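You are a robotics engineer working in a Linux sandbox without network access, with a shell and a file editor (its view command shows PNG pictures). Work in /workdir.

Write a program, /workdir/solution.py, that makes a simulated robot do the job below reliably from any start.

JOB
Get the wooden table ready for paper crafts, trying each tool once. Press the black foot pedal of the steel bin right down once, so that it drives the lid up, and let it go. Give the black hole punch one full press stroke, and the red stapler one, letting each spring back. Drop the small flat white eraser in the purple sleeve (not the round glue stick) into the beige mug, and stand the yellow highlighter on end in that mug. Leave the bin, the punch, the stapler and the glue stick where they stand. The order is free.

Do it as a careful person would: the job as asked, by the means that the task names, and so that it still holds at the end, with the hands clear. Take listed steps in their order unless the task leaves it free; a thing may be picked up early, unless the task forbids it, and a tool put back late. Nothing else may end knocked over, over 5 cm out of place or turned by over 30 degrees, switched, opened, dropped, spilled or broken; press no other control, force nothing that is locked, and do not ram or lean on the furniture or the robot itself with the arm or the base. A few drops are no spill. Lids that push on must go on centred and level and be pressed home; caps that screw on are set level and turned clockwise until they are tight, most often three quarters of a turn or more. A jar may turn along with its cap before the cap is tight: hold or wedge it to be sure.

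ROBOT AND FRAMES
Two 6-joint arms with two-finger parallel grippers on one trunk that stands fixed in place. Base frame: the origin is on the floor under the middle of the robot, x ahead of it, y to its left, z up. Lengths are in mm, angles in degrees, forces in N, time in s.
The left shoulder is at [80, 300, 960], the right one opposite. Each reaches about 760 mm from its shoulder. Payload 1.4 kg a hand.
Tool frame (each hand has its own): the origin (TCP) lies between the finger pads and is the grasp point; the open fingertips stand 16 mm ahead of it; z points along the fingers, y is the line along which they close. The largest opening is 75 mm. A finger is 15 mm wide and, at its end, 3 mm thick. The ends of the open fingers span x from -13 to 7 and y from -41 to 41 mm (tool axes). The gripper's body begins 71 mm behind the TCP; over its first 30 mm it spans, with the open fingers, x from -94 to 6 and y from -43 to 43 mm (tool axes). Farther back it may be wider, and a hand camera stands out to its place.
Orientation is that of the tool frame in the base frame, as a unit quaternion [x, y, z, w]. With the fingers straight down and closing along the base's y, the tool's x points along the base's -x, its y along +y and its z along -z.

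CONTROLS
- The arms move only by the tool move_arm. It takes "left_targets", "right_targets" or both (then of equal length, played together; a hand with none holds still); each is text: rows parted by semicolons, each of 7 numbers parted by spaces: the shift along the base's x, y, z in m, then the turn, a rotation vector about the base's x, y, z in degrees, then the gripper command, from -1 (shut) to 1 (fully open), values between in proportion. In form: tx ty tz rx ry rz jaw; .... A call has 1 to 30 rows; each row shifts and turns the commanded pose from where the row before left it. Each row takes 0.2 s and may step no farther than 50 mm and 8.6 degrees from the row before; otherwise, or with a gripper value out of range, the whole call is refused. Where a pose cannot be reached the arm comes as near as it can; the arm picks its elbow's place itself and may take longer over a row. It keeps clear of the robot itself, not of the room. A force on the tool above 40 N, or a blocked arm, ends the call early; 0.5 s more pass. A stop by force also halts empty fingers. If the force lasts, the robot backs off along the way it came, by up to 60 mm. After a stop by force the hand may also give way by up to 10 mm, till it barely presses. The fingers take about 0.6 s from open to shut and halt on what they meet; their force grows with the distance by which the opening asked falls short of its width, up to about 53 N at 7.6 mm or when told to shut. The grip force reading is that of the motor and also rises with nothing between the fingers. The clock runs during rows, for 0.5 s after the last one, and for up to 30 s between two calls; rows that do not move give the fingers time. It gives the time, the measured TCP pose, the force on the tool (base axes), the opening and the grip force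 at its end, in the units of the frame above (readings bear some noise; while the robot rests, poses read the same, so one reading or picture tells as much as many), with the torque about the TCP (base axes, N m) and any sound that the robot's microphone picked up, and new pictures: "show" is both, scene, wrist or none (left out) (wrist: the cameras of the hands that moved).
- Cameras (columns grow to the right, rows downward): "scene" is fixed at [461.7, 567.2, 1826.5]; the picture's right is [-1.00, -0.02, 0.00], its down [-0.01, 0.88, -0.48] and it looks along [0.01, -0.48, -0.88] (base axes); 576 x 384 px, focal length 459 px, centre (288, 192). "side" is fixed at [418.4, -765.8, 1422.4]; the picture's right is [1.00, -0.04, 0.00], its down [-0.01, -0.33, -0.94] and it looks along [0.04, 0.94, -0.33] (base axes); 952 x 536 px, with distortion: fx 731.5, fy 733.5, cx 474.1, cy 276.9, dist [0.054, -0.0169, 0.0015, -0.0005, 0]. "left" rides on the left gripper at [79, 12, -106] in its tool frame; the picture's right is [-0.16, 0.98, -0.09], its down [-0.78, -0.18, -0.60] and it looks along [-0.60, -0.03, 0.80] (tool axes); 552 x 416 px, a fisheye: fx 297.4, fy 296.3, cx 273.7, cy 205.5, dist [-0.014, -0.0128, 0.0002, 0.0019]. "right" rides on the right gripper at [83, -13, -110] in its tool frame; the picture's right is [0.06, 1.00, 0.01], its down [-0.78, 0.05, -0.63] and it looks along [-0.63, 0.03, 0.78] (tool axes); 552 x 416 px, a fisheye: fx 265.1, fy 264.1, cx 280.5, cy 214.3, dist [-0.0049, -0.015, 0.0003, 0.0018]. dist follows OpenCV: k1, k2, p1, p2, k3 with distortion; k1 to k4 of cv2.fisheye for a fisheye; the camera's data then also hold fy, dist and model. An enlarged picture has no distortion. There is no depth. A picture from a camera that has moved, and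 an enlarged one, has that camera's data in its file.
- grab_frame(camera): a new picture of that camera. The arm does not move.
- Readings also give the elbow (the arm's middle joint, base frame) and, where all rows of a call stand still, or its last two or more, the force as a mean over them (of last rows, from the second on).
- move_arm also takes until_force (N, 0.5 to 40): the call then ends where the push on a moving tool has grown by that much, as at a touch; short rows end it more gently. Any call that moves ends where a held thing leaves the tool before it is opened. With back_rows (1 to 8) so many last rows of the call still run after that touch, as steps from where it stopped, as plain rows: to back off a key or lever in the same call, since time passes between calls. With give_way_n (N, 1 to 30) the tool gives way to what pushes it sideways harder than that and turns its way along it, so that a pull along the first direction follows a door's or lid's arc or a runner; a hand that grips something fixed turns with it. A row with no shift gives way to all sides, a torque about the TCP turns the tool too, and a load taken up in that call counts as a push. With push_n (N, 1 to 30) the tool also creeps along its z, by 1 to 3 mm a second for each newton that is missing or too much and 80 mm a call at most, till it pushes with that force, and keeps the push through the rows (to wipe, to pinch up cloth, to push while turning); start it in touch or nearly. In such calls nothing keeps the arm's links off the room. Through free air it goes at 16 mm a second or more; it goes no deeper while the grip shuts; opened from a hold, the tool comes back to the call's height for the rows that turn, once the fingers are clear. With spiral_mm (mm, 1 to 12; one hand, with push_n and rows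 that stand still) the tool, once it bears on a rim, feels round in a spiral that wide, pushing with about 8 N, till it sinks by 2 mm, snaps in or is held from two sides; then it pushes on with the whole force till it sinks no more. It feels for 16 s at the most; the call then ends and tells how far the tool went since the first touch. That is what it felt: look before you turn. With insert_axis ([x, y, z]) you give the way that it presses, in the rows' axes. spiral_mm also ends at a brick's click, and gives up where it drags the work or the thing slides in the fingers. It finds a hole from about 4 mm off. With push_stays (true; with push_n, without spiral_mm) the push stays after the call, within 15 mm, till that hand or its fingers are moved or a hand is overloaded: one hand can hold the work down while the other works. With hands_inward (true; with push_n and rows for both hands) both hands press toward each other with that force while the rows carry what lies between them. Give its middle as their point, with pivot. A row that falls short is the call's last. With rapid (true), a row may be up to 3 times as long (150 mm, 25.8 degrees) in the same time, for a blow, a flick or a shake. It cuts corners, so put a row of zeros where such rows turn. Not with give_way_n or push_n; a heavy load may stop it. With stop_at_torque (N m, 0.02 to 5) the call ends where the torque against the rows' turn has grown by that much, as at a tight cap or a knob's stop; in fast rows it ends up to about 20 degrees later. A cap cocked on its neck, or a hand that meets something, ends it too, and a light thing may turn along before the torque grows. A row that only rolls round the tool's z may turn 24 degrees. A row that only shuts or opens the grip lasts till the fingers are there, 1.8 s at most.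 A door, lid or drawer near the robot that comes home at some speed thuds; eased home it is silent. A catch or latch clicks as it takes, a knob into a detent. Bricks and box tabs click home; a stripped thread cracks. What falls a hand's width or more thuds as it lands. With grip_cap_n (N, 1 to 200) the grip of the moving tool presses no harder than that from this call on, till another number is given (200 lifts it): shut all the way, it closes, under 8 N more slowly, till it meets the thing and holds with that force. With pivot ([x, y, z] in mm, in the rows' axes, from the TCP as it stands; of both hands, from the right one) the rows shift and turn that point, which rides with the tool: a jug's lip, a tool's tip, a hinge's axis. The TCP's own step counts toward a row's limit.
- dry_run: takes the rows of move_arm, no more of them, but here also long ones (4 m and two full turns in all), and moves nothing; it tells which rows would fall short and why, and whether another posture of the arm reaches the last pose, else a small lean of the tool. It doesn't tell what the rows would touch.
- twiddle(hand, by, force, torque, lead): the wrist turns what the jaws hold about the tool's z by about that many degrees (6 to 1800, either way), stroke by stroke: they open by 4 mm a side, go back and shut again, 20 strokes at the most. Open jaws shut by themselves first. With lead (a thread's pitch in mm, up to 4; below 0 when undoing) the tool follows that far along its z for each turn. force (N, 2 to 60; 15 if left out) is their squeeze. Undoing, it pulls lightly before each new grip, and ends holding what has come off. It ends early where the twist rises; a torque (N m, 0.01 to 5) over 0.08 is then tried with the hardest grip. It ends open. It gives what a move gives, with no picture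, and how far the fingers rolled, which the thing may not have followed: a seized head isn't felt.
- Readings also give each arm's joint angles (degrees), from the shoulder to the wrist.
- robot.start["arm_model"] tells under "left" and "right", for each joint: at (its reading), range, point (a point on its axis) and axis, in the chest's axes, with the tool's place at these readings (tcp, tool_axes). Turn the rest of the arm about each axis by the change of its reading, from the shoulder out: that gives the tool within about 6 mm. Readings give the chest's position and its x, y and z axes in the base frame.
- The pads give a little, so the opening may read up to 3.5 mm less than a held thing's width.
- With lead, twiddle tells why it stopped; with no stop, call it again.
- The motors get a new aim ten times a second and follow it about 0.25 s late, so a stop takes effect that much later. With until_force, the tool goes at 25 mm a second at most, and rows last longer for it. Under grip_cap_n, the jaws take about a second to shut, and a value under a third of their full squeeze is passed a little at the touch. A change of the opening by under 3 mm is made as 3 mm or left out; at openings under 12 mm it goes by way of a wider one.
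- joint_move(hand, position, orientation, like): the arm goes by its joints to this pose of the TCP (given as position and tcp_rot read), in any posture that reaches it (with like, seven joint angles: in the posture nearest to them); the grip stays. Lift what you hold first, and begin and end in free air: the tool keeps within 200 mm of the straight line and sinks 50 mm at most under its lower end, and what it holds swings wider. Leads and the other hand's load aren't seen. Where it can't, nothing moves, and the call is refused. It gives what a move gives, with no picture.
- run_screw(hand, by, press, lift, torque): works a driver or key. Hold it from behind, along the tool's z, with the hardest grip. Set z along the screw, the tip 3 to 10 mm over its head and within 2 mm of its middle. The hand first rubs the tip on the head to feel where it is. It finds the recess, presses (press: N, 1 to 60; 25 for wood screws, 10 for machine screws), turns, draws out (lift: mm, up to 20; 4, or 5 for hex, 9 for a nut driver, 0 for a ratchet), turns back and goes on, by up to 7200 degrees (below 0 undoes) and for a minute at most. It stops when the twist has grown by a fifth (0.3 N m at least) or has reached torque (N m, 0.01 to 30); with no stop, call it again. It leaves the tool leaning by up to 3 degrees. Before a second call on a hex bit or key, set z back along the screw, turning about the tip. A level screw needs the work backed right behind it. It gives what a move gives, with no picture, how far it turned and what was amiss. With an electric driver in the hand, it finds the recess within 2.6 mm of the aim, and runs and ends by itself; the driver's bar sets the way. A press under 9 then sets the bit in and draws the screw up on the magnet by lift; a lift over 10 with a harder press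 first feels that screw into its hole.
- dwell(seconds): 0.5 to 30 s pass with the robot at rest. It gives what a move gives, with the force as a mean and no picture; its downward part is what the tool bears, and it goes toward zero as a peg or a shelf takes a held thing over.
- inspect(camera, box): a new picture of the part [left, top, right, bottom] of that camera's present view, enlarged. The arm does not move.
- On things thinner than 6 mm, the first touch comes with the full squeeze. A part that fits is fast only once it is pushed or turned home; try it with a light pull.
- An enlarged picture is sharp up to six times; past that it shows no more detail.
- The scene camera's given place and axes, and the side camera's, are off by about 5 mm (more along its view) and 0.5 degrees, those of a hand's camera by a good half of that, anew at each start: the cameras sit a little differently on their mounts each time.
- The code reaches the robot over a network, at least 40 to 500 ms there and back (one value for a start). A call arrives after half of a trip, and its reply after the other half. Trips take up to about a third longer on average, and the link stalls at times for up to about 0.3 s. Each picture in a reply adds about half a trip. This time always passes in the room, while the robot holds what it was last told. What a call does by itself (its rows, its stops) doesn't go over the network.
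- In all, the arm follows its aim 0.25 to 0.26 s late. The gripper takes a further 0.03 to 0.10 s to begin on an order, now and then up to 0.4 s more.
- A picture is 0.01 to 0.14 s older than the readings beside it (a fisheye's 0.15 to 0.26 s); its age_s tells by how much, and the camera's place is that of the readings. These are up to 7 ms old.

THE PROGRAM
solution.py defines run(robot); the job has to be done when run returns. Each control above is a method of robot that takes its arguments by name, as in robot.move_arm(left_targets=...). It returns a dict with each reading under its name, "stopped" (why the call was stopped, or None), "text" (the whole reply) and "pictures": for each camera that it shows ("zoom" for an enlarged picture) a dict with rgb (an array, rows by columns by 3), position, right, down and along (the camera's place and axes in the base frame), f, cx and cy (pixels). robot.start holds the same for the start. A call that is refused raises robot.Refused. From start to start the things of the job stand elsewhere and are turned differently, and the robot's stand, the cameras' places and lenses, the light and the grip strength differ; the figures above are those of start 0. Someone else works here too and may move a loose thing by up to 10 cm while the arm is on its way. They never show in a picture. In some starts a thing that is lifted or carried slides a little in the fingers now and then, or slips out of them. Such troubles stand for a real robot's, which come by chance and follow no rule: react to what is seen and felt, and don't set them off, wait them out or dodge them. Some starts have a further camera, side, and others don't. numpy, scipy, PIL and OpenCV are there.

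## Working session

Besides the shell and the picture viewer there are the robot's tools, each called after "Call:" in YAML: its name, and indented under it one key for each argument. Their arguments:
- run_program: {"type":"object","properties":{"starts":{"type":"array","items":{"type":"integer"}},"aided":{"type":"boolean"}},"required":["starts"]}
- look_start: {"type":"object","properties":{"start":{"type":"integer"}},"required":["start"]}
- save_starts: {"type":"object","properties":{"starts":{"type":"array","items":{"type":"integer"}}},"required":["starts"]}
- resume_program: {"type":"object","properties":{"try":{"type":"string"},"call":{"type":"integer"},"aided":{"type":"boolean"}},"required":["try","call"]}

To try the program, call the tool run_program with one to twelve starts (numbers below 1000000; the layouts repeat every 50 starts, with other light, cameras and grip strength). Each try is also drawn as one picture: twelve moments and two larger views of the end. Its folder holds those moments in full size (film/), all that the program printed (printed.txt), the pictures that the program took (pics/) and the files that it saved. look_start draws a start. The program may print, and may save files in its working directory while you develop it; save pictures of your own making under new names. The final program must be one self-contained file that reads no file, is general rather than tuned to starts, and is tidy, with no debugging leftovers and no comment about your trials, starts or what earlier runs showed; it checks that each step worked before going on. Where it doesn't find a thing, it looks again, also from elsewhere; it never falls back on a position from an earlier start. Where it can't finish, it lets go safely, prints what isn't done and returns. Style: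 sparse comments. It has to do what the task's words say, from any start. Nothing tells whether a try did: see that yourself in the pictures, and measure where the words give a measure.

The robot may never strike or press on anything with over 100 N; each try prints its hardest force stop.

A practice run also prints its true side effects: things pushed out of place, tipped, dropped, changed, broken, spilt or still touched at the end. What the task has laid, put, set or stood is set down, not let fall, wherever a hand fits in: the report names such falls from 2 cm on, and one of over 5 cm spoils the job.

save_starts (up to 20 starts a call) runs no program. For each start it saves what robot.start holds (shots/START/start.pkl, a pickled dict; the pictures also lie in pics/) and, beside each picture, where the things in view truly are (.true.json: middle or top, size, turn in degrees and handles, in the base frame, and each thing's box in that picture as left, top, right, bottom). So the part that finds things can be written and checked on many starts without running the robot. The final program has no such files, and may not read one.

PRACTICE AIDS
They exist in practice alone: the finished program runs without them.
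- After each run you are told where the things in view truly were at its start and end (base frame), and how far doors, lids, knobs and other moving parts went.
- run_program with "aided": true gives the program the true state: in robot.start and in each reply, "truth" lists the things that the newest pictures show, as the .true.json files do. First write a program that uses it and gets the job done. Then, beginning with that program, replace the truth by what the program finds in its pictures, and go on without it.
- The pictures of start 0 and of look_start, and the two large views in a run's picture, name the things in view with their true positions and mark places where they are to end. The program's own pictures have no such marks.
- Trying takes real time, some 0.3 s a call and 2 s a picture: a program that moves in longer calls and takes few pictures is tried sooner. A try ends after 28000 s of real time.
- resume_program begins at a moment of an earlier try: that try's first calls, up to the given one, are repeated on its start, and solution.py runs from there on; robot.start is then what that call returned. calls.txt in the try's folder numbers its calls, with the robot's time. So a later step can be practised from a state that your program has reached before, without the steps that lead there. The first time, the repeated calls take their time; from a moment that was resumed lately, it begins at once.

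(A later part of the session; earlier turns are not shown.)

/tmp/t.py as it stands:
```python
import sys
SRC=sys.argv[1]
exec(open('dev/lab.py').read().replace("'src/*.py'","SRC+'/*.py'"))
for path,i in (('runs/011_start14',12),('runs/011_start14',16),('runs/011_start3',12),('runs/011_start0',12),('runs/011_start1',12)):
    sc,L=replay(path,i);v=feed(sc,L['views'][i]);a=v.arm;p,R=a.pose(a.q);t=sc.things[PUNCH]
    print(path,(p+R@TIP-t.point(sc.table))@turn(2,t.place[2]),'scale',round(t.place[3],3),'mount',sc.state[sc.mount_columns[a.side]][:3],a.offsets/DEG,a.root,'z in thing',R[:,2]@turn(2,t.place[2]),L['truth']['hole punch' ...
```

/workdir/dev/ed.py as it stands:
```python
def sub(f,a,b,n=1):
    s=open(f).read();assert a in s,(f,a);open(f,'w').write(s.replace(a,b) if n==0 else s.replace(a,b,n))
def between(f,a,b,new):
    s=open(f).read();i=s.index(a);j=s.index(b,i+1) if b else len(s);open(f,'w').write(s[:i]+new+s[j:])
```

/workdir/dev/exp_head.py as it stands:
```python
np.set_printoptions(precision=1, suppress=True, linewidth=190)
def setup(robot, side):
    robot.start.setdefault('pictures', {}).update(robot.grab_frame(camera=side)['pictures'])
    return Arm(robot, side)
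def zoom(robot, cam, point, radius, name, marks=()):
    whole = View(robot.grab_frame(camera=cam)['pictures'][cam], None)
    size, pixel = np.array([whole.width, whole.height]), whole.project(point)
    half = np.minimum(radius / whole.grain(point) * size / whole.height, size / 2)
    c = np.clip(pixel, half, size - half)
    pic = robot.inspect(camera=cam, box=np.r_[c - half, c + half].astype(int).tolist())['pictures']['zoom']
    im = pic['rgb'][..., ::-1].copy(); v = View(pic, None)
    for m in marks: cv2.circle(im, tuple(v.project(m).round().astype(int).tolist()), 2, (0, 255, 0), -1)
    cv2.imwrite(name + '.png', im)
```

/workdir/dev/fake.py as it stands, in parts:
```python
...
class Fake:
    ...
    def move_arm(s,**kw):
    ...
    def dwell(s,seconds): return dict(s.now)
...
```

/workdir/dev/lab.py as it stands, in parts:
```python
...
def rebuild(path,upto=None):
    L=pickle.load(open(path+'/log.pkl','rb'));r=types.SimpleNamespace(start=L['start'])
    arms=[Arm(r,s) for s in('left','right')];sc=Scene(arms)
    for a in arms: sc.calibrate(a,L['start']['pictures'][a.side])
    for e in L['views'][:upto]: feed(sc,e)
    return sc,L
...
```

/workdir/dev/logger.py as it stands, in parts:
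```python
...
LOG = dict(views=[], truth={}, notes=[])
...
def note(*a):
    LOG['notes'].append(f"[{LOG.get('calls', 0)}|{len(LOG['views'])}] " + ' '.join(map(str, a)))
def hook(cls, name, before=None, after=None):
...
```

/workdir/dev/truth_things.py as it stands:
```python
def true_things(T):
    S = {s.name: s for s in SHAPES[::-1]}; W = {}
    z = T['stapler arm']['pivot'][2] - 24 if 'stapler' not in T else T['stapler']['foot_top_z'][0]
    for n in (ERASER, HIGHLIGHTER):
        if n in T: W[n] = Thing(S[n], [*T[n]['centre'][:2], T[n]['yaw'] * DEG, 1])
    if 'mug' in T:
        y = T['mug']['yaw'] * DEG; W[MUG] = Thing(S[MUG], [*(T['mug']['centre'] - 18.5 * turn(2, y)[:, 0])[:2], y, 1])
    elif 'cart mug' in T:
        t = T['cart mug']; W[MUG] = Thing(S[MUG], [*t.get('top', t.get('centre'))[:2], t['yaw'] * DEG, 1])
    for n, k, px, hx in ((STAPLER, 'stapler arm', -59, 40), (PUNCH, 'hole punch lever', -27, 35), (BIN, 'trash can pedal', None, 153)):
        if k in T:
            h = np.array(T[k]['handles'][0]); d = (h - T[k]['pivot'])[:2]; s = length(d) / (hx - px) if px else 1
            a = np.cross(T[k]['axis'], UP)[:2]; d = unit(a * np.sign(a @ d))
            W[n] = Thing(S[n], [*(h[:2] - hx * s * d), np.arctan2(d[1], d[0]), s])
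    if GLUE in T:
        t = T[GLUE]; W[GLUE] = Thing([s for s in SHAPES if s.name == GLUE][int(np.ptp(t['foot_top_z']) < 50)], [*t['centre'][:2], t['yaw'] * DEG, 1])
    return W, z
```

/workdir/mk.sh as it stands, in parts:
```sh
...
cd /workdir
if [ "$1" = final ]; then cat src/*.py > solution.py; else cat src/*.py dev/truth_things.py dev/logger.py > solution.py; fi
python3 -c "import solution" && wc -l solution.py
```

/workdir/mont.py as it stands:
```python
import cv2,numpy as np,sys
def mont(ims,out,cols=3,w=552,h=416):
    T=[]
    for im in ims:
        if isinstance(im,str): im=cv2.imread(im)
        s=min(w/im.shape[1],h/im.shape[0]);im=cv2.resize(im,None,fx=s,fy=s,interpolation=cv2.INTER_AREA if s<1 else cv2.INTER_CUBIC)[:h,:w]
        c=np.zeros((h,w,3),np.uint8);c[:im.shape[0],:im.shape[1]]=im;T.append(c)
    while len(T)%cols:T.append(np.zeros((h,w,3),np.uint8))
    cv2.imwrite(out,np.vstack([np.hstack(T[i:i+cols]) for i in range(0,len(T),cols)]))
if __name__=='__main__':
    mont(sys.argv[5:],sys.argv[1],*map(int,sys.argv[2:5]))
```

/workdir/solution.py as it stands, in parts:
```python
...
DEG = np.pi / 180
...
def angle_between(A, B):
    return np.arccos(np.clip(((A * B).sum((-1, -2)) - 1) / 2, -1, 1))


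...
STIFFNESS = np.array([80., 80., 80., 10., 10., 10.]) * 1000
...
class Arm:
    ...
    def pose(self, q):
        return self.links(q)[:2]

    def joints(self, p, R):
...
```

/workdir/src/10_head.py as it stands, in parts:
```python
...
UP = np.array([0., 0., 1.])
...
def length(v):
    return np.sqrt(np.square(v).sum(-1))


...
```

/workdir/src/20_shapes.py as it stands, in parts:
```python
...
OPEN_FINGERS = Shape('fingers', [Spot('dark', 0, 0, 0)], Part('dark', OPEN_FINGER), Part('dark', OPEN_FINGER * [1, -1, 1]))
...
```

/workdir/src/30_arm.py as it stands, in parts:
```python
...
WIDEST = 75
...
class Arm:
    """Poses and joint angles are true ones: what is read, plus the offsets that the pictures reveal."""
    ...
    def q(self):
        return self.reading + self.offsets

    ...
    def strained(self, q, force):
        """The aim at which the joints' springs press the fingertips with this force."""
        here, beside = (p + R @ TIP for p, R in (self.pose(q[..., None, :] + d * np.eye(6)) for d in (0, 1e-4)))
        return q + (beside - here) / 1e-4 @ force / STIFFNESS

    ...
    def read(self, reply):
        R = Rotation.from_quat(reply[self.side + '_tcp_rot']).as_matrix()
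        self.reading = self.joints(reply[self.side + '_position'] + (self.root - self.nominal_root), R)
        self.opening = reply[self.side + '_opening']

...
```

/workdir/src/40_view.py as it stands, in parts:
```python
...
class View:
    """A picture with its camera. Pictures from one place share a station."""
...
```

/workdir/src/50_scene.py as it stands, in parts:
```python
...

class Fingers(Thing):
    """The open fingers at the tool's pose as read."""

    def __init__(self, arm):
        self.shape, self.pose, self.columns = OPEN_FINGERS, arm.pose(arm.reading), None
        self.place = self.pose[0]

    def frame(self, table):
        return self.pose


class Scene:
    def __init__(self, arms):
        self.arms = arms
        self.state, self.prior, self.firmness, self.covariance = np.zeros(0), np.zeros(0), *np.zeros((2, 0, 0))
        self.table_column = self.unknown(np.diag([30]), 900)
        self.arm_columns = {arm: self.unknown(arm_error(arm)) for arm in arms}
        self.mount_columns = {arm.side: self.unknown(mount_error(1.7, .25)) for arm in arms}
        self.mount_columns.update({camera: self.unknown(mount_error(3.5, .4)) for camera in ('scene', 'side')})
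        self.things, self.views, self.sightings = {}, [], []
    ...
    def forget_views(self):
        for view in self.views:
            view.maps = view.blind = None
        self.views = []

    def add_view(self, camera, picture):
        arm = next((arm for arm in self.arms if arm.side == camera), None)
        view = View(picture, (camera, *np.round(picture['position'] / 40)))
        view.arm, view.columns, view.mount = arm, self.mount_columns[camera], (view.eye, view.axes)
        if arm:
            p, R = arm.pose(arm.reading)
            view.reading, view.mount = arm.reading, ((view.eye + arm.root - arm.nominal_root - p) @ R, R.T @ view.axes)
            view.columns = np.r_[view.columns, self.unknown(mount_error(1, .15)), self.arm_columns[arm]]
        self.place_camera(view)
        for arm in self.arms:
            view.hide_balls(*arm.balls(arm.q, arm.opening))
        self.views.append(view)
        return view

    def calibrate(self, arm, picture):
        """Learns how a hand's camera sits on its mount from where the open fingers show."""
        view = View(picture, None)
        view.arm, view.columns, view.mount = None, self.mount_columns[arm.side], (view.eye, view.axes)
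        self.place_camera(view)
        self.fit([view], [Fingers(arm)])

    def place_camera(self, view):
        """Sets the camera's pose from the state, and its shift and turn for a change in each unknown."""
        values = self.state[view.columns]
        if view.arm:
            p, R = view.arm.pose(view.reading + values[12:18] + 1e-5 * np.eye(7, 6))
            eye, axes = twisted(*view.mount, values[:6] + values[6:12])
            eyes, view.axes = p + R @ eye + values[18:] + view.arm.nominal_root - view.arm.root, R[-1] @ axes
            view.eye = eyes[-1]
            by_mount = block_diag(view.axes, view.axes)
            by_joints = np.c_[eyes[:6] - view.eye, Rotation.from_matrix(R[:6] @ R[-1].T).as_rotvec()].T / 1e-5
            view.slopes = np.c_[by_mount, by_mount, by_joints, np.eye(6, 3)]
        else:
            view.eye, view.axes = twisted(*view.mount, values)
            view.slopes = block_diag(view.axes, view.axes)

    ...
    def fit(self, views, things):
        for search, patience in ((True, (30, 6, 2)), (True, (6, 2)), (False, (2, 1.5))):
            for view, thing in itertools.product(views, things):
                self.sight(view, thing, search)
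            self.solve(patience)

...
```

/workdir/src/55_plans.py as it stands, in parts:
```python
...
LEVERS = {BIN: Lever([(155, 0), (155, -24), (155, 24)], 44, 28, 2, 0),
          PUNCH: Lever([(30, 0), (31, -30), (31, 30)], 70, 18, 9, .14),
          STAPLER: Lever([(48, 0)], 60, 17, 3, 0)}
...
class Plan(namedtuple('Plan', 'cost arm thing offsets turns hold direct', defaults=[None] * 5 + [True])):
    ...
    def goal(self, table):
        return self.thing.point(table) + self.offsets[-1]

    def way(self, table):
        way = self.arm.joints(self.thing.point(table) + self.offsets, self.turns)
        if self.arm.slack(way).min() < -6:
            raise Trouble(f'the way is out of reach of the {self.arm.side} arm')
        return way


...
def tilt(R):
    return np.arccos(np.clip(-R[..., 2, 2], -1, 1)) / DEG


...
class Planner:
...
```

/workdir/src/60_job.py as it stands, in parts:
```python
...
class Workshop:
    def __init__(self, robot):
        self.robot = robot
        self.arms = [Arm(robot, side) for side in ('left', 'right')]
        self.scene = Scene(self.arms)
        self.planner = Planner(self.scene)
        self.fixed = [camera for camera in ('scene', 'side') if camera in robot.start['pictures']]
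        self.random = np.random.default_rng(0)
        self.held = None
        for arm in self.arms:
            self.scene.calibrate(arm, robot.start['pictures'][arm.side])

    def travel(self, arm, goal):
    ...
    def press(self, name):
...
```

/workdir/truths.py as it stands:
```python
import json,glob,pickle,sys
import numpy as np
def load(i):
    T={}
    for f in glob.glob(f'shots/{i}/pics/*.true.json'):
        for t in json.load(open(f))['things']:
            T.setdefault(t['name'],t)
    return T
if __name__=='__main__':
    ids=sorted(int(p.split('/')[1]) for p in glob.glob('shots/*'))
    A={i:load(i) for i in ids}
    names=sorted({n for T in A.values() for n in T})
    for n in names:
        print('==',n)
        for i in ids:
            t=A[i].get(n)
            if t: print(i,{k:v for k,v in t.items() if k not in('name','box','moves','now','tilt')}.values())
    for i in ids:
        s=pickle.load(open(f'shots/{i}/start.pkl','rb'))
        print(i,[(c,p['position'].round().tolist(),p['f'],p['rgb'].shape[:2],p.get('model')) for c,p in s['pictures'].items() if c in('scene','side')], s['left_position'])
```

View /workdir/view/st.png

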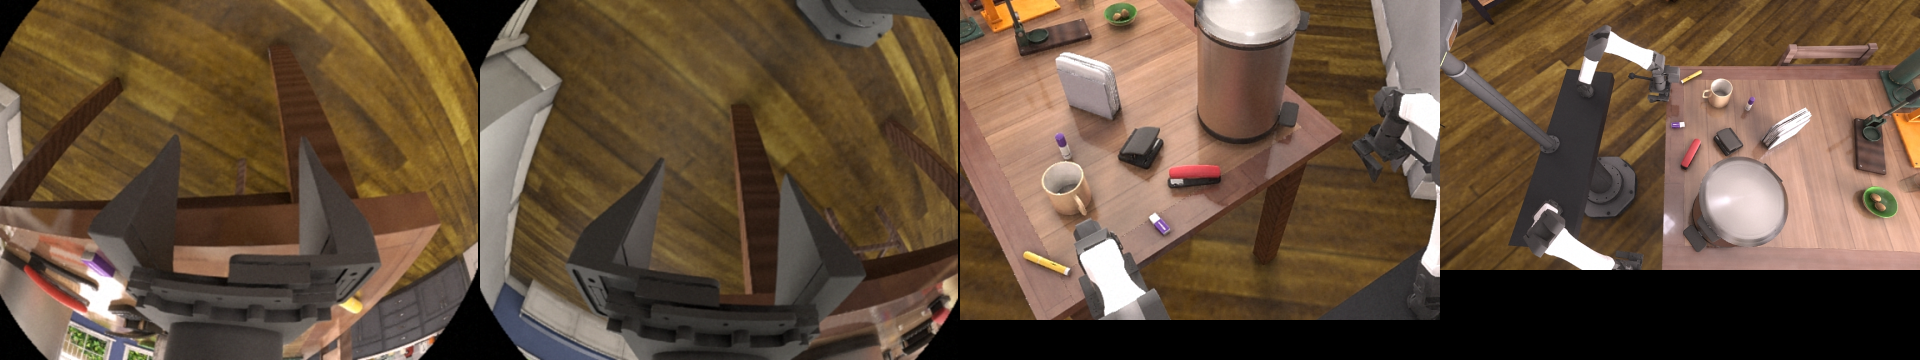

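```bash
cd /workdir && python3 - <<'E'
exec(open('/workdir/dev/ed.py').read())
f='src/50_scene.py'
between(f,"class Fingers(","class Scene",'''class Fingers(Thing):
    """The open fingers, in the tool frame."""

    def __init__(self):
        super().__init__(OPEN_FINGERS, [0, 0, 0, 1])

    def frame(self, table):
        return np.zeros(3), np.eye(3)


''')
between(f,"    def calibrate(","    def place_camera",'''    def calibrate(self, camera, picture, mount):
        """Learns how a hand's camera sits on its mount from where the open fingers show."""
        view = View(picture, None)
        view.arm, view.columns, view.mount = None, self.mount_columns[camera], mount
        self.place_camera(view)
        self.fit([view], [Fingers()])
        view.maps = view.blind = None

''')
sub(f,"""self.arm_columns[arm]]
""","""self.arm_columns[arm]]
            if arm.opening > WIDEST - 1:
                self.calibrate(camera, picture, view.mount)
""")
f='src/60_job.py'
sub(f,"""            self.scene.calibrate(arm, robot.start['pictures'][arm.side])
""","""            self.scene.add_view(arm.side, robot.start['pictures'][arm.side])
        self.scene.forget_views()
""")
sub('dev/lab.py',"    for a in arms: sc.calibrate(a,L['start']['pictures'][a.side])\n","    if L['views'][0][0]=='left': L['views']=L['views'][2:]\n    for a in arms: sc.add_view(a.side,L['start']['pictures'][a.side])\n    sc.forget_views()\n")
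sub('dev/logger.py',"{len(LOG['views'])}]","{len(LOG['views']) - 2}]")
E
python3 /tmp/t.py src; sed -n 44,58p runs/011_start1/calls.txt | cut -c1-200; cat dev/exp4.py; cat dev/exp3.py
```

```text
runs/011_start14 [35.4 -0.2 84. ] scale 0.972 mount [ 1.9 -2.2  0.2] [ 0.2  0.6 -0.3 -3.2  0.5 -1.5] [ 46.3 298.6 963.1] z in thing [-0.9  0.1 -0.5] [108.0, 98.0, 36.0]
runs/011_start14 [33.9  4.2 76.4] scale 0.971 mount [ 2.2 -2.2  0.3] [ 0.   0.8 -0.2 -3.5  0.5 -1.7] [ 46.  299.5 963.2] z in thing [-0.9  0.1 -0.5] [108.0, 98.0, 36.0]
runs/011_start3 [24.   8.4 72.6] scale 0.97 mount [-2.9  2.1 -1.8] [-0.2  0.6 -0.1  3.   1.3 -0.1] [ 69.9 296.3 962. ] z in thing [-0.2  0.8 -0.6] [107.0, 98.0, 35.0]
runs/011_start0 [23.1 -4.7 71.4] scale 0.969 mount [-0.8  1.5 -4.4] [-0.   0.6 -0.2  3.5  1.6 -2.6] [ 72.6 299.3 960.6] z in thing [-0.6 -0.4 -0.7] [107.0, 98.0, 35.0]
runs/011_start1 [29.4  0.1 78.6] scale 1.012 mount [-0.1  1.4  4.4] [ 0.3  0.3 -0.2  0.  -0.6 -1.3] [  58.3 -299.9  961.4] z in thing [-0.4 -0.9 -0.3] [112.0, 103.0, 37.0]
44 95.2 s grab_frame
45 96.0 s grab_frame
46 98.3 s move_arm
47 99.7 s move_arm
48 100.3 s grab_frame
49 101.9 s move_arm
50 103.8 s move_arm
51 105.6 s move_arm
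52 107.4 s move_arm
53 109.2 s move_arm
54 111.0 s move_arm
55 113.9 s move_arm
56 116.0 s dwell
57 121.0 s move_arm
58 123.6 s move_arm
def run(robot):
    w = Workshop(Spy(robot))
    try:
        w.survey()
    finally:
        pickle.dump(LOG, open('log.pkl', 'wb'))

def run(robot):
    np.set_printoptions(precision=1, suppress=True, linewidth=170)
    a = Arm(robot, 'left')
    a.jaw = -1
    a.line(np.r_[a.p[:2], max(a.p[2], 1000)]); a.swing(PARK)
    zt = 905
    for (x, y), az, tilt, roll, mode in [((700, 330), 0, 50, 90, 0), ((780, 330), 0, 68, 90, 0), ((600, 300), 0, 25, 100, 0), ((560, 330), 70, 50, -60, 0), ((780, 330), 0, 68, 90, 1), ((780, 330), 0, 68, 90, 2), ((780, 330), 0, 68, 90, 3)]:
        R = turn(2, np.radians(az)) @ turn(1, -np.radians(tilt)) @ np.diag([-1., 1, -1]) @ turn(2, np.radians(roll))
        p0 = np.array([x, y, zt]) - R @ TIP
        q = a.joints(p0 + 50 * UP, R)
        print('==', x, y, tilt, mode, np.degrees(q))
        a.swing(q)
        a.line(p0 - 10 * UP, 10)
        hist = []
        for f in (np.r_[6, 10, 13, np.arange(14, 38, .5)] if mode == 0 else [6, 10, 14]):
            qc = a.strain(a.joints(np.r_[p0[:2], a.p[2]], R), -f * UP)
            pc, Rc = a.pose(qc)
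            hist.append((f, np.degrees(qc - a.joints(a.p, a.R)), np.linalg.norm(pc - a.p).round(), np.degrees(Rot.from_matrix(Rc @ a.R.T).magnitude()).round(1), a.force, a.p - p0))
            if not a.send(list(zip(*a.pose(np.linspace(a.joints(*a.aim), qc, 4)[1:])))): break
        print(*hist[-1])
        if mode == 1:
            for k in range(3):
                try:
                    ok = a.send([a.aim] * 20, push_n=28, insert_axis=[0, 0, -1], push_stays=True)
                    print(a.force, a.p - p0, a.reply['text'].split('clock')[0], list(a.reply)[-4:])
                    if not ok: break
                except robot.Refused as e: print(e); break
        if mode >= 2:
            qc = a.strain(a.joints(np.r_[p0[:2], a.p[2]], R), -26 * UP)
            a.send(list(zip(*a.pose(np.linspace(a.joints(*a.aim), qc, 21 if mode == 2 else 3)[1:]))), rapid=mode == 3)
            print(a.force, a.p - p0)
        if not a.reply['stopped']: a.swing(q)
        a.read(robot.dwell(seconds=1)); print('rest', a.p - p0, np.degrees(Rot.from_matrix(R @ a.R.T).magnitude()).round(1))
        a.line(a.aim[0] + [-80, 0, 80])
        print('lifted', a.p - a.aim[0], Rot.from_matrix(a.R @ a.aim[1].T).as_rotvec(degrees=True))
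        a.aim = a.pose(np.radians([0, 0, 90, 50, 0, 50]))
        a.read(robot.joint_move(hand='left', position=a.aim[0].tolist(), orientation=Rot.from_matrix(a.aim[1]).as_quat().tolist()))
        print('jm', a.p - a.aim[0], Rot.from_matrix(a.R @ a.aim[1].T).as_rotvec(degrees=True))
```

```bash
cd /workdir && f=$(grep -l "^== 780" runs/*/printed.txt | tail -1); echo $f; cut -c1-260 $f | tail -48
```

```text
runs/007_start4/printed.txt
== 700 330 50 0 [-1.6 41.4 71.1 17.5  1.2 89. ]
STOP stopped in row 3 (left hand): the arm was blocked (hand on something outside); the commanded pose is now the measured one
21.0 [-0.3  9.7  6.8 21.7 -3.4 -2.5] 229.0 38.5 [-2.9  0.7 20.7] [ -3.7   2.1 -10.3]
rest [1.7 4.3 7.6] 3.0
lifted [ -4.8  -0.3 -26.7] [-0.1  4.9  0.1]
jm [ 0.  -0.   7.3] [ 0.5 -1.3 -0.2]
== 780 330 68 0 [-1.5 55.4 61.9 -5.3  1.3 89.5]
STOP stopped in row 3 (left hand): the arm was blocked (hand on something outside); the commanded pose is now the measured one
18.5 [-0.6 10.6  6.8 20.6 -0.7  0.6] 255.0 38.1 [ 2.   0.8 23.4] [-5.4  4.3 -3.5]
rest [-0.2  4.6 18.2] 5.6
lifted [ -0.9   1.2 -23.7] [ 0.3  4.3 -0.1]
jm [ 0.8 -1.5  8.3] [ 0.2 -1.4 -0.3]
== 600 300 25 0 [-5.4 35.9 65.5 53.7  2.3 95.1]
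STOP stopped in row 3 (left hand): the arm was blocked (hand on something outside); the commanded pose is now the measured one
31.5 [ 0.1 12.2  7.7 19.  -8.5 -2.7] 206.0 39.9 [ 2.   0.7 31.4] [ -5.6   0.  -10.1]
rest [ 6.1  1.3 10.8] 3.7
lifted [ -9.    1.  -23.4] [-0.5  4.7  0.3]
jm [0.2 0.2 3. ] [ 0.5 -0.4  0. ]
== 560 330 50 0 [ -10.1   32.5   76.1   59.8   49.  -134.8]
STOP stopped in row 3 (left hand): the force on the tool passed its limit at 40 N (the readings are from after the stop); the commanded pose is now the measured one
34.5 [ -1.7  14.3   7.3  13.7 -16.1 -11.3] 198.0 33.6 [-5.3  0.7 37.5] [-13.7  -5.2 -15.1]
rest [-5.9  1.8  2.1] 12.2
lifted [ 28.6  -2.8 -50.6] [-1.7  4.1 -2. ]
jm [-1.7 -0.9 -7.1] [-0.1  1.7 -0. ]
== 780 330 68 1 [-1.5 55.4 61.9 -5.3  1.3 89.5]
14 [-0.5  7.6  6.1 15.3 -0.9  1.1] 197.0 29.0 [ 6.9  0.9 10.4] [-2.8  4.1  8.4]
[-16.1   0.7  26.8] [-0.9  4.5 -7.9]  ['chest axes', 'stops so far', 'truth', 'pictures']
[-16.2   2.6  29.3] [ 1.1  4.4 -9.5]  ['chest axes', 'stops so far', 'truth', 'pictures']
[-15.7   3.   28.7] [  1.8   4.4 -10.5]  ['chest axes', 'stops so far', 'truth', 'pictures']
rest [ 8.   2.  27.2] 4.0
lifted [  2.6   0.1 -51.8] [-0.5  0.6 -0. ]
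jm [ 2.4 -0.5 11.6] [ 0.1 -1.9 -0.4]
== 780 330 68 2 [-1.5 55.4 61.9 -5.3  1.3 89.5]
14 [-0.5  7.9  5.5 15.4 -0.7  1.1] 196.0 28.9 [ 1.2  0.7 11.4] [-4.   3.8  7.9]
STOP stopped in row 20 (left hand): the arm was blocked (hand on something outside); the commanded pose is now the measured one
[ 0.7 -0.1  3.3] [ 1.9  5.6 17.8]
rest [ 1.9  6.1 17. ] 6.6
lifted [ -6.7   1.5 -36.8] [ 0.5  7.1 -0.1]
jm [ 0.  -0.3  6.4] [ 0.4 -1.3 -0.5]
== 780 330 68 3 [-1.5 55.4 61.9 -5.3  1.3 89.5]
14 [-0.5  7.8  5.2 16.5 -0.6  1.2] 197.0 29.5 [ 6.2  1.1 11.9] [-3.2  4.1  8.4]
STOP stopped in row 2 (left hand): the arm was blocked (hand on something outside); the commanded pose is now the measured one
[-21.7   0.2   3.3] [-11.    7.6  11.8]
rest [ 4.6  6.5 19.1] 7.7
lifted [  6.3  -0.1 -32.4] [ 0.1  4.7 -0.3]
jm [ 1.  -1.   6.9] [ 0.1 -1.2 -0.3]
```

```bash
cd /workdir && cat src/*.py dev/exp_head.py - > solution.py <<'E'
def run(robot):
    a = setup(robot, 'right'); p0, R0 = a.pose(a.q)
    def show(tag, r):
        a.read(r); p, R = a.pose(a.q)
        print(tag, p - p0, round(angle_between(R, R0) / DEG, 1), r['right_ft_force'], [t.get('now') for t in r.get('truth') or [] if t['name'] == 'hole punch lever'], r['stopped'], r['clock'], '|', r['text'].split('clock')[0][:200], '|', r['text'].split('stops so far')[-1][:200].replace('\n', ' '))
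    Z = '0 0 0 0 0 0 -1'
    for f in (16, 20, 24, 28):
        show(f, robot.move_arm(right_targets=';'.join([Z] * 12), push_n=f, insert_axis=[0, 0, -1], push_stays=True, show='scene'))
    show('nostay', robot.move_arm(right_targets=';'.join([Z] * 3), push_n=24, insert_axis=[0, 0, -1], show='scene'))
    robot.dwell(seconds=1)
    show('hold', robot.move_arm(right_targets=Z, show='scene'))
    show('hold', robot.move_arm(right_targets=';'.join([Z] * 6), show='scene'))
E
```

```text
(no output)
```

Call:
resume_program:
  try: "011_start1"
  call: 54
  aided: true

```text
start 1: the program ran to its end; ended at 135 s after 9 calls; force stops 0; side effects: hole punch lever is still touched; picture: runs/013_start1/film.png
truly, at the start (base frame, mm): trash can pedal middle [714.0, -323.0, 949.0], turned to -0.0 degrees (shut 0.0, open 6.0); hole punch lever middle [757.0, 21.0, 967.0], turned to -0.0 degrees (shut 0.0, open 16.0); stapler arm middle [617.0, -59.0, 951.0], turned to -0.0 degrees (shut 0.0, open 9.0); eraser middle [549.0, 62.0, 916.0], turned -104.0 degrees; cart mug top [693.0, 140.0, 915.0], turned 71.0 degrees; highlighter middle [594.0, 293.0, 918.0], turned -141.0 degrees; stapler middle [616.0, -58.0, 926.0], turned -64.0 degrees; mug middle [699.0, 157.0, 960.0], turned 71.0 degrees
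truly, at the end (base frame, mm): trash can pedal middle [714.0, -323.0, 949.0], turned to -0.0 degrees (shut 0.0, open 6.0); hole punch lever middle [769.0, 25.0, 966.0], turned to 0.3 degrees (shut 0.0, open 16.0); stapler arm middle [617.0, -59.0, 951.0], turned to -0.0 degrees (shut 0.0, open 9.0); eraser middle [549.0, 62.0, 916.0], turned -104.0 degrees; cart mug top [693.0, 140.0, 915.0], turned 71.0 degrees; highlighter middle [594.0, 293.0, 918.0], turned -141.0 degrees; hole punch middle [778.0, 21.0, 928.0], turned -119.0 degrees; mug middle [699.0, 157.0, 960.0], turned 71.0 degrees; stapler middle [616.0, -58.0, 926.0], turned -64.0 degrees; glue stick middle [892.0, 216.0, 921.0], turned 91.0 degrees; stack of napkins middle [1014.0, -28.0, 1005.0], turned 80.0 degrees; napkin holder middle [1014.0, -28.0, 985.0], turned 80.0 degrees; trash can middle [840.0, -242.0, 1082.0], turned -57.0 degrees; trash can lid middle [839.0, -242.0, 1273.0], turned to -0.0 degrees (shut 0.0, open 94.0)
truly, parts that move: trash can pedal turns from 0 (shut) to 6 (open) degrees: -0 at the start, -0 to 6.5 on the way, -0 at the end; hole punch lever turns from 0 (shut) to 16 (open) degrees: -0 at the start, -0 to 16 on the way, 0.3 at the end; stapler arm turns from 0 (shut) to 9 (open) degrees: -0 at the start, -0 to -0 on the way, -0 at the end; trash can lid turns from 0 (shut) to 94 (open) degrees: -0 at the start, -0 to 9.1 on the way, -0 at the end
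16 [ 0.9  0.1 -1.2] 0.3 [-3.8, -3.0, 14.8] [10.4] None 115.1 |  | clock: 115.1 left_position: [291.3, 299.4, 1046.7] left_tcp_rot: [0.003, 0.938, 0.001, 0.345] left_ft_force: [0.9, 1.3, 3.6] left_mean force: [1.81, 0.71, 2.03] left_wrist_torque: [-0.04, -0.04, -0.04
20 [ 8.   3.1 -5.8] 2.9 [-7.7, -3.5, 17.4] [12.7] None 118.7 |  | clock: 118.7 left_position: [291.3, 299.4, 1046.6] left_tcp_rot: [0.003, 0.938, 0.001, 0.345] left_ft_force: [2.0, 0.6, 1.4] left_mean force: [1.77, 0.65, 1.97] left_wrist_torque: [-0.02, -0.05, -0.03
24 [ 13.2   5.3 -13. ] 4.2 [-7.8, -3.0, 21.9] [16.0] None 122.3 |  | clock: 122.3 left_position: [291.3, 299.4, 1046.7] left_tcp_rot: [0.003, 0.938, 0.001, 0.345] left_ft_force: [1.8, 0.7, 1.5] left_mean force: [1.85, 0.62, 1.86] left_wrist_torque: [-0.04, -0.08, -0.03
28 [24.4 11.4 21.8] 15.0 [-16.0, -6.8, 4.7] [0.4] stopped in row 12 (right hand): the arm was blocked (hand on something outside); the commanded pose is now the measured one 126.3 |  | : 1 stopped in row 12 (right hand): the arm was blocked (hand on something outside); the commanded pose is now the measured one
nostay [25.9 12.7 22.7] 15.1 [-5.2, -2.3, 4.6] [0.3] None 128.3 |  | : 1
hold [25.9 12.7 22.9] 15.1 [-2.9, -1.3, 4.9] [0.3] None 131.7 |  | : 1
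hold [25.9 12.7 22.9] 15.1 [-2.7, -0.5, 3.7] [0.3] None 134.1 |  | : 1
```

```bash
cd /workdir && cat > dev/ptest2.py <<'E'
exec(open('dev/lab.py').read())
for i in map(int,sys.argv[1:]):
    r=types.SimpleNamespace(start=pickle.load(open(f'shots/{i}/start.pkl','rb')));arms=[Arm(r,s) for s in('left','right')];sc=Scene(arms)
    sc.things,sc.state[0]=true_things(load(i));pl=Planner(sc);o=[]
    for n in LEVERS:
        p=pl.press(n)
        if not np.isfinite(p.cost): o.append(n[:3]+' NONE'+' '*36);continue
        a=p.arm;q=p.way(sc.table)[-1];s=a.strained(q,-20*UP);g=p.goal(sc.table)-a.root
        head=(np.arctan2(g[1],g[0])-p.thing.place[2])/DEG
        o.append(f"{n[:3]} {a.side[0]} c{p.cost:3.0f} r{length(g[:2]):3.0f} t{tilt(p.turns):2.0f} h{abs((head+180)%360-180):3.0f} lag{angle_between(a.pose(s)[1],p.turns)/DEG:3.0f} j{abs(s-q).max()/DEG:2.0f} roll{q[5]/DEG:4.0f}")
    print(f'{i:2d}',*o,sep=' | ',flush=True)
E
python3 dev/ptest2.py $(seq 0 18) > /tmp/a & python3 dev/ptest2.py $(seq 19 37) > /tmp/b; wait; cat /tmp/a /tmp/b
```

```text
 0 | bin r c 74 r601 t41 h119 lag 31 j16 roll -45 | hol l c 69 r622 t53 h143 lag 31 j17 roll  10 | sta l c 50 r538 t30 h103 lag 24 j11 roll -42
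 1 | bin r c 72 r641 t46 h145 lag 33 j18 roll  69 | hol l c209 r714 t70 h177 lag 43 j26 roll  29 | sta r c 63 r598 t45 h 88 lag 31 j17 roll  -0
 2 | bin l c 67 r601 t52 h177 lag 26 j13 roll  48 | hol l c 62 r589 t35 h158 lag 30 j15 roll  71 | sta l c 37 r472 t25 h132 lag 19 j 8 roll   0
 3 | bin r c 56 r580 t25 h168 lag 27 j13 roll-101 | hol l c 76 r662 t55 h102 lag 37 j21 roll  -0 | sta l c 49 r544 t30 h116 lag 23 j11 roll -28
 4 | bin r c 41 r490 t27 h130 lag 19 j 7 roll -24 | hol r c 56 r557 t35 h171 lag 27 j14 roll -42 | sta r c 30 r429 t20 h 47 lag 16 j 6 roll  -0
 5 | bin r c 42 r513 t27 h130 lag 20 j 7 roll -24 | hol l c 57 r577 t40 h164 lag 29 j15 roll  -0 | sta l c 44 r513 t25 h 74 lag 21 j 9 roll -42
 6 | bin r c 59 r592 t30 h135 lag 28 j14 roll  86 | hol l c 86 r660 t55 h100 lag 37 j21 roll -14 | sta l c 50 r548 t30 h157 lag 24 j11 roll -42
 7 | bin r c 52 r551 t31 h121 lag 24 j11 roll  53 | hol r c 60 r578 t40 h171 lag 29 j15 roll -28 | sta r c 31 r431 t20 h109 lag 16 j 6 roll   0
 8 | bin r c 55 r565 t25 h169 lag 27 j13 roll-100 | hol l c 83 r650 t55 h 99 lag 37 j21 roll   0 | sta l c 51 r547 t35 h146 lag 26 j13 roll  -0
 9 | bin r c 55 r535 t25 h173 lag 26 j13 roll-100 | hol l c 75 r646 t55 h127 lag 37 j21 roll  -0 | sta l c 49 r530 t30 h147 lag 23 j11 roll -28
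10 | bin r c 42 r421 t25 h172 lag 17 j13 roll -74 | hol l c 70 r635 t50 h105 lag 34 j19 roll   0 | sta l c 38 r501 t25 h142 lag 19 j 8 roll  -0
11 | bin l c106 r639 t45 h153 lag 33 j18 roll -43 | hol l c 75 r649 t55 h102 lag 37 j21 roll  -0 | sta l c 42 r509 t25 h133 lag 20 j 8 roll -28
12 | bin l c 53 r532 t31 h 91 lag 22 j10 roll  11 | hol l c 44 r511 t30 h143 lag 22 j10 roll  -0 | sta l c 22 r350 t15 h124 lag 11 j 5 roll   0
13 | bin r c 38 r479 t22 h126 lag 17 j 7 roll  38 | hol r c 81 r638 t40 h 97 lag 35 j19 roll 101 | sta r c 44 r518 t30 h 38 lag 22 j10 roll   0
14 | bin r c 63 r586 t35 h108 lag 27 j14 roll -42 | hol l c106 r677 t61 h159 lag 38 j22 roll  -2 | sta r c 44 r532 t30 h 93 lag 23 j10 roll  -0
15 | bin r c 35 r420 t18 h136 lag 15 j 8 roll  50 | hol r c 65 r562 t40 h121 lag 28 j15 roll   0 | sta r c 37 r460 t25 h 58 lag 19 j 8 roll  -0
16 | bin r c 71 r613 t46 h127 lag 31 j16 roll -12 | hol l c 68 r614 t35 h135 lag 32 j17 roll 101 | sta l c 37 r473 t25 h151 lag 19 j 8 roll  -0
17 | bin r c 40 r451 t18 h156 lag 18 j 9 roll  80 | hol l c 75 r647 t55 h159 lag 37 j21 roll  -0 | sta r c 45 r533 t30 h  9 lag 23 j10 roll  -0
18 | bin r c 39 r417 t18 h159 lag 18 j 9 roll  79 | hol l c 67 r609 t45 h144 lag 32 j18 roll -28 | sta r c 37 r460 t25 h 58 lag 19 j 8 roll   0
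19 | bin r c 43 r489 t22 h160 lag 20 j 9 roll  66 | hol l c 77 r631 t50 h123 lag 34 j19 roll   0 | sta l c 56 r567 t35 h 84 lag 27 j14 roll -42
20 | bin r c 57 r583 t35 h131 lag 27 j14 roll  42 | hol l c137 r701 t65 h125 lag 42 j25 roll -44 | sta l c 67 r622 t45 h 91 lag 32 j18 roll -28
21 | bin r c 53 r469 t22 h134 lag 16 j 6 roll -24 | hol r c 51 r543 t35 h130 lag 25 j13 roll   0 | sta r c 27 r407 t15 h 81 lag 12 j 6 roll   0
22 | bin r c 43 r482 t22 h157 lag 20 j 9 roll -66 | hol r c144 r688 t65 h179 lag 41 j24 roll   0 | sta r c 64 r615 t45 h 10 lag 32 j17 roll  -0
23 | bin r c 40 r467 t28 h153 lag 17 j10 roll -33 | hol l c 75 r645 t55 h168 lag 37 j21 roll  -0 | sta l c 54 r565 t35 h 61 lag 26 j13 roll -28
24 | bin r c 42 r451 t28 h162 lag 17 j11 roll  47 | hol l c 70 r620 t51 h159 lag 33 j19 roll  -2 | sta l c 44 r515 t30 h109 lag 22 j10 roll  -0
25 | bin r c 59 r578 t44 h106 lag 26 j13 roll  -8 | hol l c 63 r599 t40 h166 lag 30 j16 roll -42 | sta l c 41 r503 t25 h128 lag 20 j 8 roll -28
26 | bin r c 69 r632 t45 h115 lag 33 j18 roll  43 | hol r c261 r745 t75 h125 lag 45 j28 roll  74 | sta r c 67 r618 t45 h 60 lag 32 j18 roll -28
27 | bin r c 46 r489 t22 h168 lag 21 j 9 roll -81 | hol r c 68 r606 t36 h178 lag 30 j16 roll  98 | sta r c 38 r491 t25 h 61 lag 19 j 8 roll   0
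28 | bin r c 50 r544 t27 h152 lag 23 j 9 roll  67 | hol l c 67 r616 t45 h117 lag 32 j18 roll -28 | sta l c 44 r519 t30 h 82 lag 22 j10 roll   0
29 | bin r c 52 r531 t27 h175 lag 24 j10 roll  82 | hol r c 82 r641 t50 h116 lag 35 j20 roll  43 | sta r c 51 r542 t35 h 54 lag 25 j13 roll  -0
30 | bin r c 71 r641 t40 h127 lag 34 j18 roll  86 | hol l c130 r711 t65 h 95 lag 43 j25 roll -45 | sta r c 69 r632 t50 h 28 lag 34 j19 roll   0
31 | bin r c 42 r456 t18 h161 lag 18 j 9 roll  80 | hol r c 90 r655 t56 h128 lag 37 j21 roll -16 | sta r c 57 r587 t40 h 18 lag 29 j15 roll  -0
32 | bin r c 56 r574 t36 h167 lag 26 j12 roll -39 | hol l c 76 r649 t56 h150 lag 36 j21 roll  -2 | sta l c 51 r556 t35 h115 lag 26 j13 roll  -0
33 | bin r c 42 r507 t27 h126 lag 20 j 7 roll -24 | hol l c 69 r630 t50 h128 lag 34 j19 roll   0 | sta r c 44 r515 t30 h 50 lag 22 j10 roll  -0
34 | bin r c 46 r509 t27 h152 lag 20 j 8 roll -38 | hol r c 90 r670 t56 h 87 lag 39 j22 roll  45 | sta r c 56 r572 t35 h 24 lag 27 j14 roll -42
35 | bin r c 50 r545 t27 h161 lag 23 j 9 roll  67 | hol l c 98 r670 t61 h142 lag 38 j22 roll  13 | sta l c 51 r549 t35 h141 lag 26 j13 roll   0
36 | bin r c 50 r502 t28 h178 lag 20 j12 roll  77 | hol l c193 r714 t70 h134 lag 43 j26 roll  29 | sta r c 77 r661 t55 h  7 lag 37 j21 roll -14
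37 | bin r c 48 r505 t27 h120 lag 19 j 7 roll -24 | hol l c 76 r654 t55 h116 lag 37 j21 roll  -0 | sta l c 60 r583 t40 h 64 lag 29 j15 roll -28
```

```bash
cd /workdir && ls runs/013_start1/film | head -20 | tr '\n' ' '; cat >> dev/exp_head.py <<'E'
def lags(a, r):
    p, R = a.pose(a.q + 1e-5 * np.eye(7, 6)); J = np.c_[p[:6] - p[6], 1000 * Rotation.from_matrix(R[:6] @ R[6].T).as_rotvec()] / 1e-5
    return -J @ np.r_[r[a.side + '_ft_force'], r[a.side + '_wrist_torque']] / STIFFNESS / DEG
class Tell:
    def __init__(s, r): s.r = r; s.start = r.start; s.a = None
    def __getattr__(s, k):
        def f(**kw):
            if k == 'move_arm': kw.setdefault('show', 'scene')
            r = getattr(s.r, k)(**kw); a = s.a
            if a and k == 'move_arm':
                a.read(r); p, R = a.pose(a.q)
                print(s.tag, p - s.p0, round(angle_between(R, s.R0) / DEG, 1), r[a.side + '_ft_force'], lags(a, r), [t.get('now') for t in r.get('truth') or [] if t['name'] == 'hole punch lever'], (r['stopped'] or '')[:55], r['clock'])
            return r
        return f
def begin(robot, side):
    t = Tell(robot); a = setup(t, side); a.jaws = 0; t.a = a; t.tag = ''; t.p0, t.R0 = a.pose(a.q); return t, a
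E
cat src/*.py dev/exp_head.py - > solution.py <<'E'
def run(robot):
    robot, a = begin(robot, 'right')
    Z = '0 0 0 0 0 0 -1'
    robot.move_arm(right_targets=Z)
    for f in (18, 20, 22, 23, 24, 25, 26, 27):
        robot.tag = f
        if robot.move_arm(right_targets=';'.join([Z] * 8), push_n=f, insert_axis=[0, 0, -1], push_stays=True)['stopped']: break
E
```

```text
00_0s.png 01_14s.png 02_31s.png 03_42s.png 04_62s.png 05_75s.png 06_95s.png 07_106s.png 08_115s.png 09_122s.png 10_132s.png 11_135s.png 
```

Call:
resume_program:
  try: "011_start1"
  call: 54
  aided: true

```text
start 1: the program ran to its end; ended at 131 s after 8 calls; force stops 0; side effects: hole punch lever is still touched; picture: runs/014_start1/film.png
truly, at the start (base frame, mm): trash can pedal middle [714.0, -323.0, 949.0], turned to -0.0 degrees (shut 0.0, open 6.0); hole punch lever middle [757.0, 21.0, 967.0], turned to -0.0 degrees (shut 0.0, open 16.0); stapler arm middle [617.0, -59.0, 951.0], turned to -0.0 degrees (shut 0.0, open 9.0); eraser middle [549.0, 62.0, 916.0], turned -104.0 degrees; cart mug top [693.0, 140.0, 915.0], turned 71.0 degrees; highlighter middle [594.0, 293.0, 918.0], turned -141.0 degrees; stapler middle [616.0, -58.0, 926.0], turned -64.0 degrees; mug middle [699.0, 157.0, 960.0], turned 71.0 degrees
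truly, at the end (base frame, mm): trash can pedal middle [714.0, -323.0, 949.0], turned to -0.0 degrees (shut 0.0, open 6.0); hole punch lever middle [764.0, 23.0, 966.0], turned to 0.5 degrees (shut 0.0, open 16.0); stapler arm middle [617.0, -59.0, 951.0], turned to -0.0 degrees (shut 0.0, open 9.0); eraser middle [549.0, 62.0, 916.0], turned -104.0 degrees; cart mug top [693.0, 140.0, 915.0], turned 71.0 degrees; highlighter middle [594.0, 293.0, 918.0], turned -141.0 degrees; hole punch middle [773.0, 18.0, 928.0], turned -118.0 degrees; mug middle [699.0, 157.0, 960.0], turned 71.0 degrees; stapler middle [616.0, -58.0, 926.0], turned -64.0 degrees; glue stick middle [892.0, 216.0, 921.0], turned 91.0 degrees; stack of napkins middle [1014.0, -28.0, 1005.0], turned 80.0 degrees; napkin holder middle [1014.0, -28.0, 985.0], turned 80.0 degrees; trash can middle [840.0, -242.0, 1082.0], turned -57.0 degrees; trash can lid middle [839.0, -242.0, 1273.0], turned to -0.0 degrees (shut 0.0, open 94.0)
truly, parts that move: trash can pedal turns from 0 (shut) to 6 (open) degrees: -0 at the start, -0 to -0 on the way, -0 at the end; hole punch lever turns from 0 (shut) to 16 (open) degrees: -0 at the start, -0 to 16 on the way, 0.5 at the end; stapler arm turns from 0 (shut) to 9 (open) degrees: -0 at the start, -0 to -0 on the way, -0 at the end; trash can lid turns from 0 (shut) to 94 (open) degrees: -0 at the start, -0 to -0 on the way, -0 at the end
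 [ 0.   0.  -0.2] 0.0 [5.3, 2.1, 12.9] [ 0.2  6.7  5.  21.   0.6  3.8] [10.6]  112.9
18 [ 1.1  0.  -1.2] 0.4 [-2.8, -1.8, 16.0] [ 0.2  8.3  5.3 20.   1.1  3.9] [10.3]  115.7
20 [ 6.9  2.4 -5.3] 2.6 [-4.4, -1.7, 17.2] [-0.2  8.9  5.6 20.7  0.8  3.8] [11.9]  118.5
22 [ 10.8   4.9 -10.5] 3.7 [-10.1, -5.2, 19.8] [ 0.2 10.2  5.9 20.6  2.4  3.9] [15.6]  121.3
23 [ 12.6   5.2 -13.1] 4.2 [-10.9, -4.9, 22.5] [-0.2 11.   6.2 19.9  1.8  4.1] [16.0]  124.2
24 [ 13.9   4.8 -17.6] 4.1 [-13.0, -5.6, 22.9] [-0.3 11.2  6.2 19.3  2.   4. ] [16.0]  127.0
25 [22.4  8.7 21.7] 12.8 [-10.6, -6.5, 4.8] [0.8 2.8 1.1 3.8 3.3 1.4] [1.5] stopped in row 8 (right hand): the arm was blocked (han 130.3
```

```bash
cd /workdir && cat src/*.py dev/exp_head.py - > solution.py <<'E'
def run(robot):
    robot, a = begin(robot, 'right')
    p, R = a.pose(a.q)
    a.command = a.strained(a.joints(p + 4.5 * UP, R), -13.5 * UP)
    print(angle_between(a.pose(a.aim)[1], R) / DEG, (a.command - a.reading) / DEG)
    Q = [a.command] + [a.strained(a.joints(p + (4.5 - 1.8 * (f - 13.5)) * UP, R), -f * UP) for f in np.arange(14, 28, .5)]
    P, RR = a.pose(np.array(Q)); print((angle_between(RR, R) / DEG).round())
    turns = Rotation.from_matrix(RR[1:] @ RR[:-1].swapaxes(1, 2)).as_rotvec() / DEG
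    rows = [' '.join(f'{v:.6f}' for v in (*s / 1000, *t, -1)) for s, t in zip(np.diff(P, axis=0), turns)]
    r = robot.move_arm(right_targets=';'.join(rows), until_force=12)
    print(r['text'].split('clock')[0], r['stopped'], [k for k in r if 'left' not in k]); print(r['text'].split('stops so far')[-1][:400])
    r = robot.move_arm(right_targets='0 0 0 0 0 0 -1')
E
```

```text
(no output)
```

Call:
resume_program:
  try: "011_start1"
  call: 54
  aided: true

```text
start 1: the program ran to its end; ended at 119 s after 3 calls; force stops 0; side effects: hole punch lever is still touched; picture: runs/015_start1/film.png
truly, at the start (base frame, mm): trash can pedal middle [714.0, -323.0, 949.0], turned to -0.0 degrees (shut 0.0, open 6.0); hole punch lever middle [757.0, 21.0, 967.0], turned to -0.0 degrees (shut 0.0, open 16.0); stapler arm middle [617.0, -59.0, 951.0], turned to -0.0 degrees (shut 0.0, open 9.0); eraser middle [549.0, 62.0, 916.0], turned -104.0 degrees; cart mug top [693.0, 140.0, 915.0], turned 71.0 degrees; highlighter middle [594.0, 293.0, 918.0], turned -141.0 degrees; stapler middle [616.0, -58.0, 926.0], turned -64.0 degrees; mug middle [699.0, 157.0, 960.0], turned 71.0 degrees
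truly, at the end (base frame, mm): trash can pedal middle [714.0, -323.0, 949.0], turned to -0.0 degrees (shut 0.0, open 6.0); hole punch lever middle [757.0, 21.0, 966.0], turned to 0.4 degrees (shut 0.0, open 16.0); stapler arm middle [617.0, -59.0, 951.0], turned to -0.0 degrees (shut 0.0, open 9.0); eraser middle [549.0, 62.0, 916.0], turned -104.0 degrees; cart mug top [693.0, 140.0, 915.0], turned 71.0 degrees; highlighter middle [594.0, 293.0, 918.0], turned -141.0 degrees; hole punch middle [766.0, 17.0, 928.0], turned -117.0 degrees; mug middle [699.0, 157.0, 960.0], turned 71.0 degrees; stapler middle [616.0, -58.0, 926.0], turned -64.0 degrees; glue stick middle [892.0, 216.0, 921.0], turned 91.0 degrees; trash can middle [840.0, -242.0, 1082.0], turned -57.0 degrees; napkin holder middle [1014.0, -28.0, 985.0], turned 80.0 degrees; stack of napkins middle [1014.0, -28.0, 1005.0], turned 80.0 degrees; trash can lid middle [839.0, -242.0, 1273.0], turned to -0.0 degrees (shut 0.0, open 94.0)
truly, parts that move: trash can pedal turns from 0 (shut) to 6 (open) degrees: -0 at the start, -0 to -0 on the way, -0 at the end; hole punch lever turns from 0 (shut) to 16 (open) degrees: -0 at the start, -0 to 10.6 on the way, 0.4 at the end; stapler arm turns from 0 (shut) to 9 (open) degrees: -0 at the start, -0 to -0 on the way, -0 at the end; trash can lid turns from 0 (shut) to 94 (open) degrees: -0 at the start, -0 to -0 on the way, -0 at the end
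31.09345664210242 [ 0.   6.9  4.  19.6  0.4  3. ]
[31. 32. 33. 35. 36. 37. 38. 39. 40. 41. 43. 44. 45. 46. 47. 48. 50. 51. 52. 53. 54. 55. 56. 58. 59. 60. 61. 62. 63.]
 [ 6.2  1.8 19.4] 5.6 [-6.1, -3.6, 1.6] [ 0.3  1.   0.1 -0.3  1.1  0.2] [0.2] stopped in row 13 (right hand): the force on the tool c 116.8
 stopped in row 13 (right hand): the force on the tool changed by as much as was asked; the commanded pose now lies on the row's line, as far along as the tool got ['stopped', 'text', 'clock', 'right_position', 'right_tcp_rot', 'right_ft_force', 'right_wrist_torque', 'right_opening', 'right_finger_force', 'right_joint angles', 'right_elbow', "right joints allow a turn about the tool's z of", 'chest position', 'chest axes', 'stopped in row 13 (right hand)', 'truth', 'pictures']
clock: 116.8
left_position: [291.6, 299.4, 1046.6]
left_tcp_rot: [0.002, 0.939, 0.001, 0.345]
left_ft_force: [0.3, 0.5, 0.7]
left_wrist_torque: [-0.02, -0.01, 0.0]
left_opening: 75.0
left_finger_force: 0.1
left_joint angles: [0.2, -34.5, 0.0, 119.6, 54.4, 90.1, -0.1]
left_elbow: [-69.9, 300.9, 1176.9]
right_position: [725.4, 22.6, 984.8]
right_tcp_rot: [0.639, -0.461, 0.193, -0.585]
right_ft_force
 [ 5.8  1.7 20.4] 5.4 [-3.6, -1.2, -0.1] [-0.2  0.  -0.3 -1.6  0.  -0.1] [0.4]  118.2
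```

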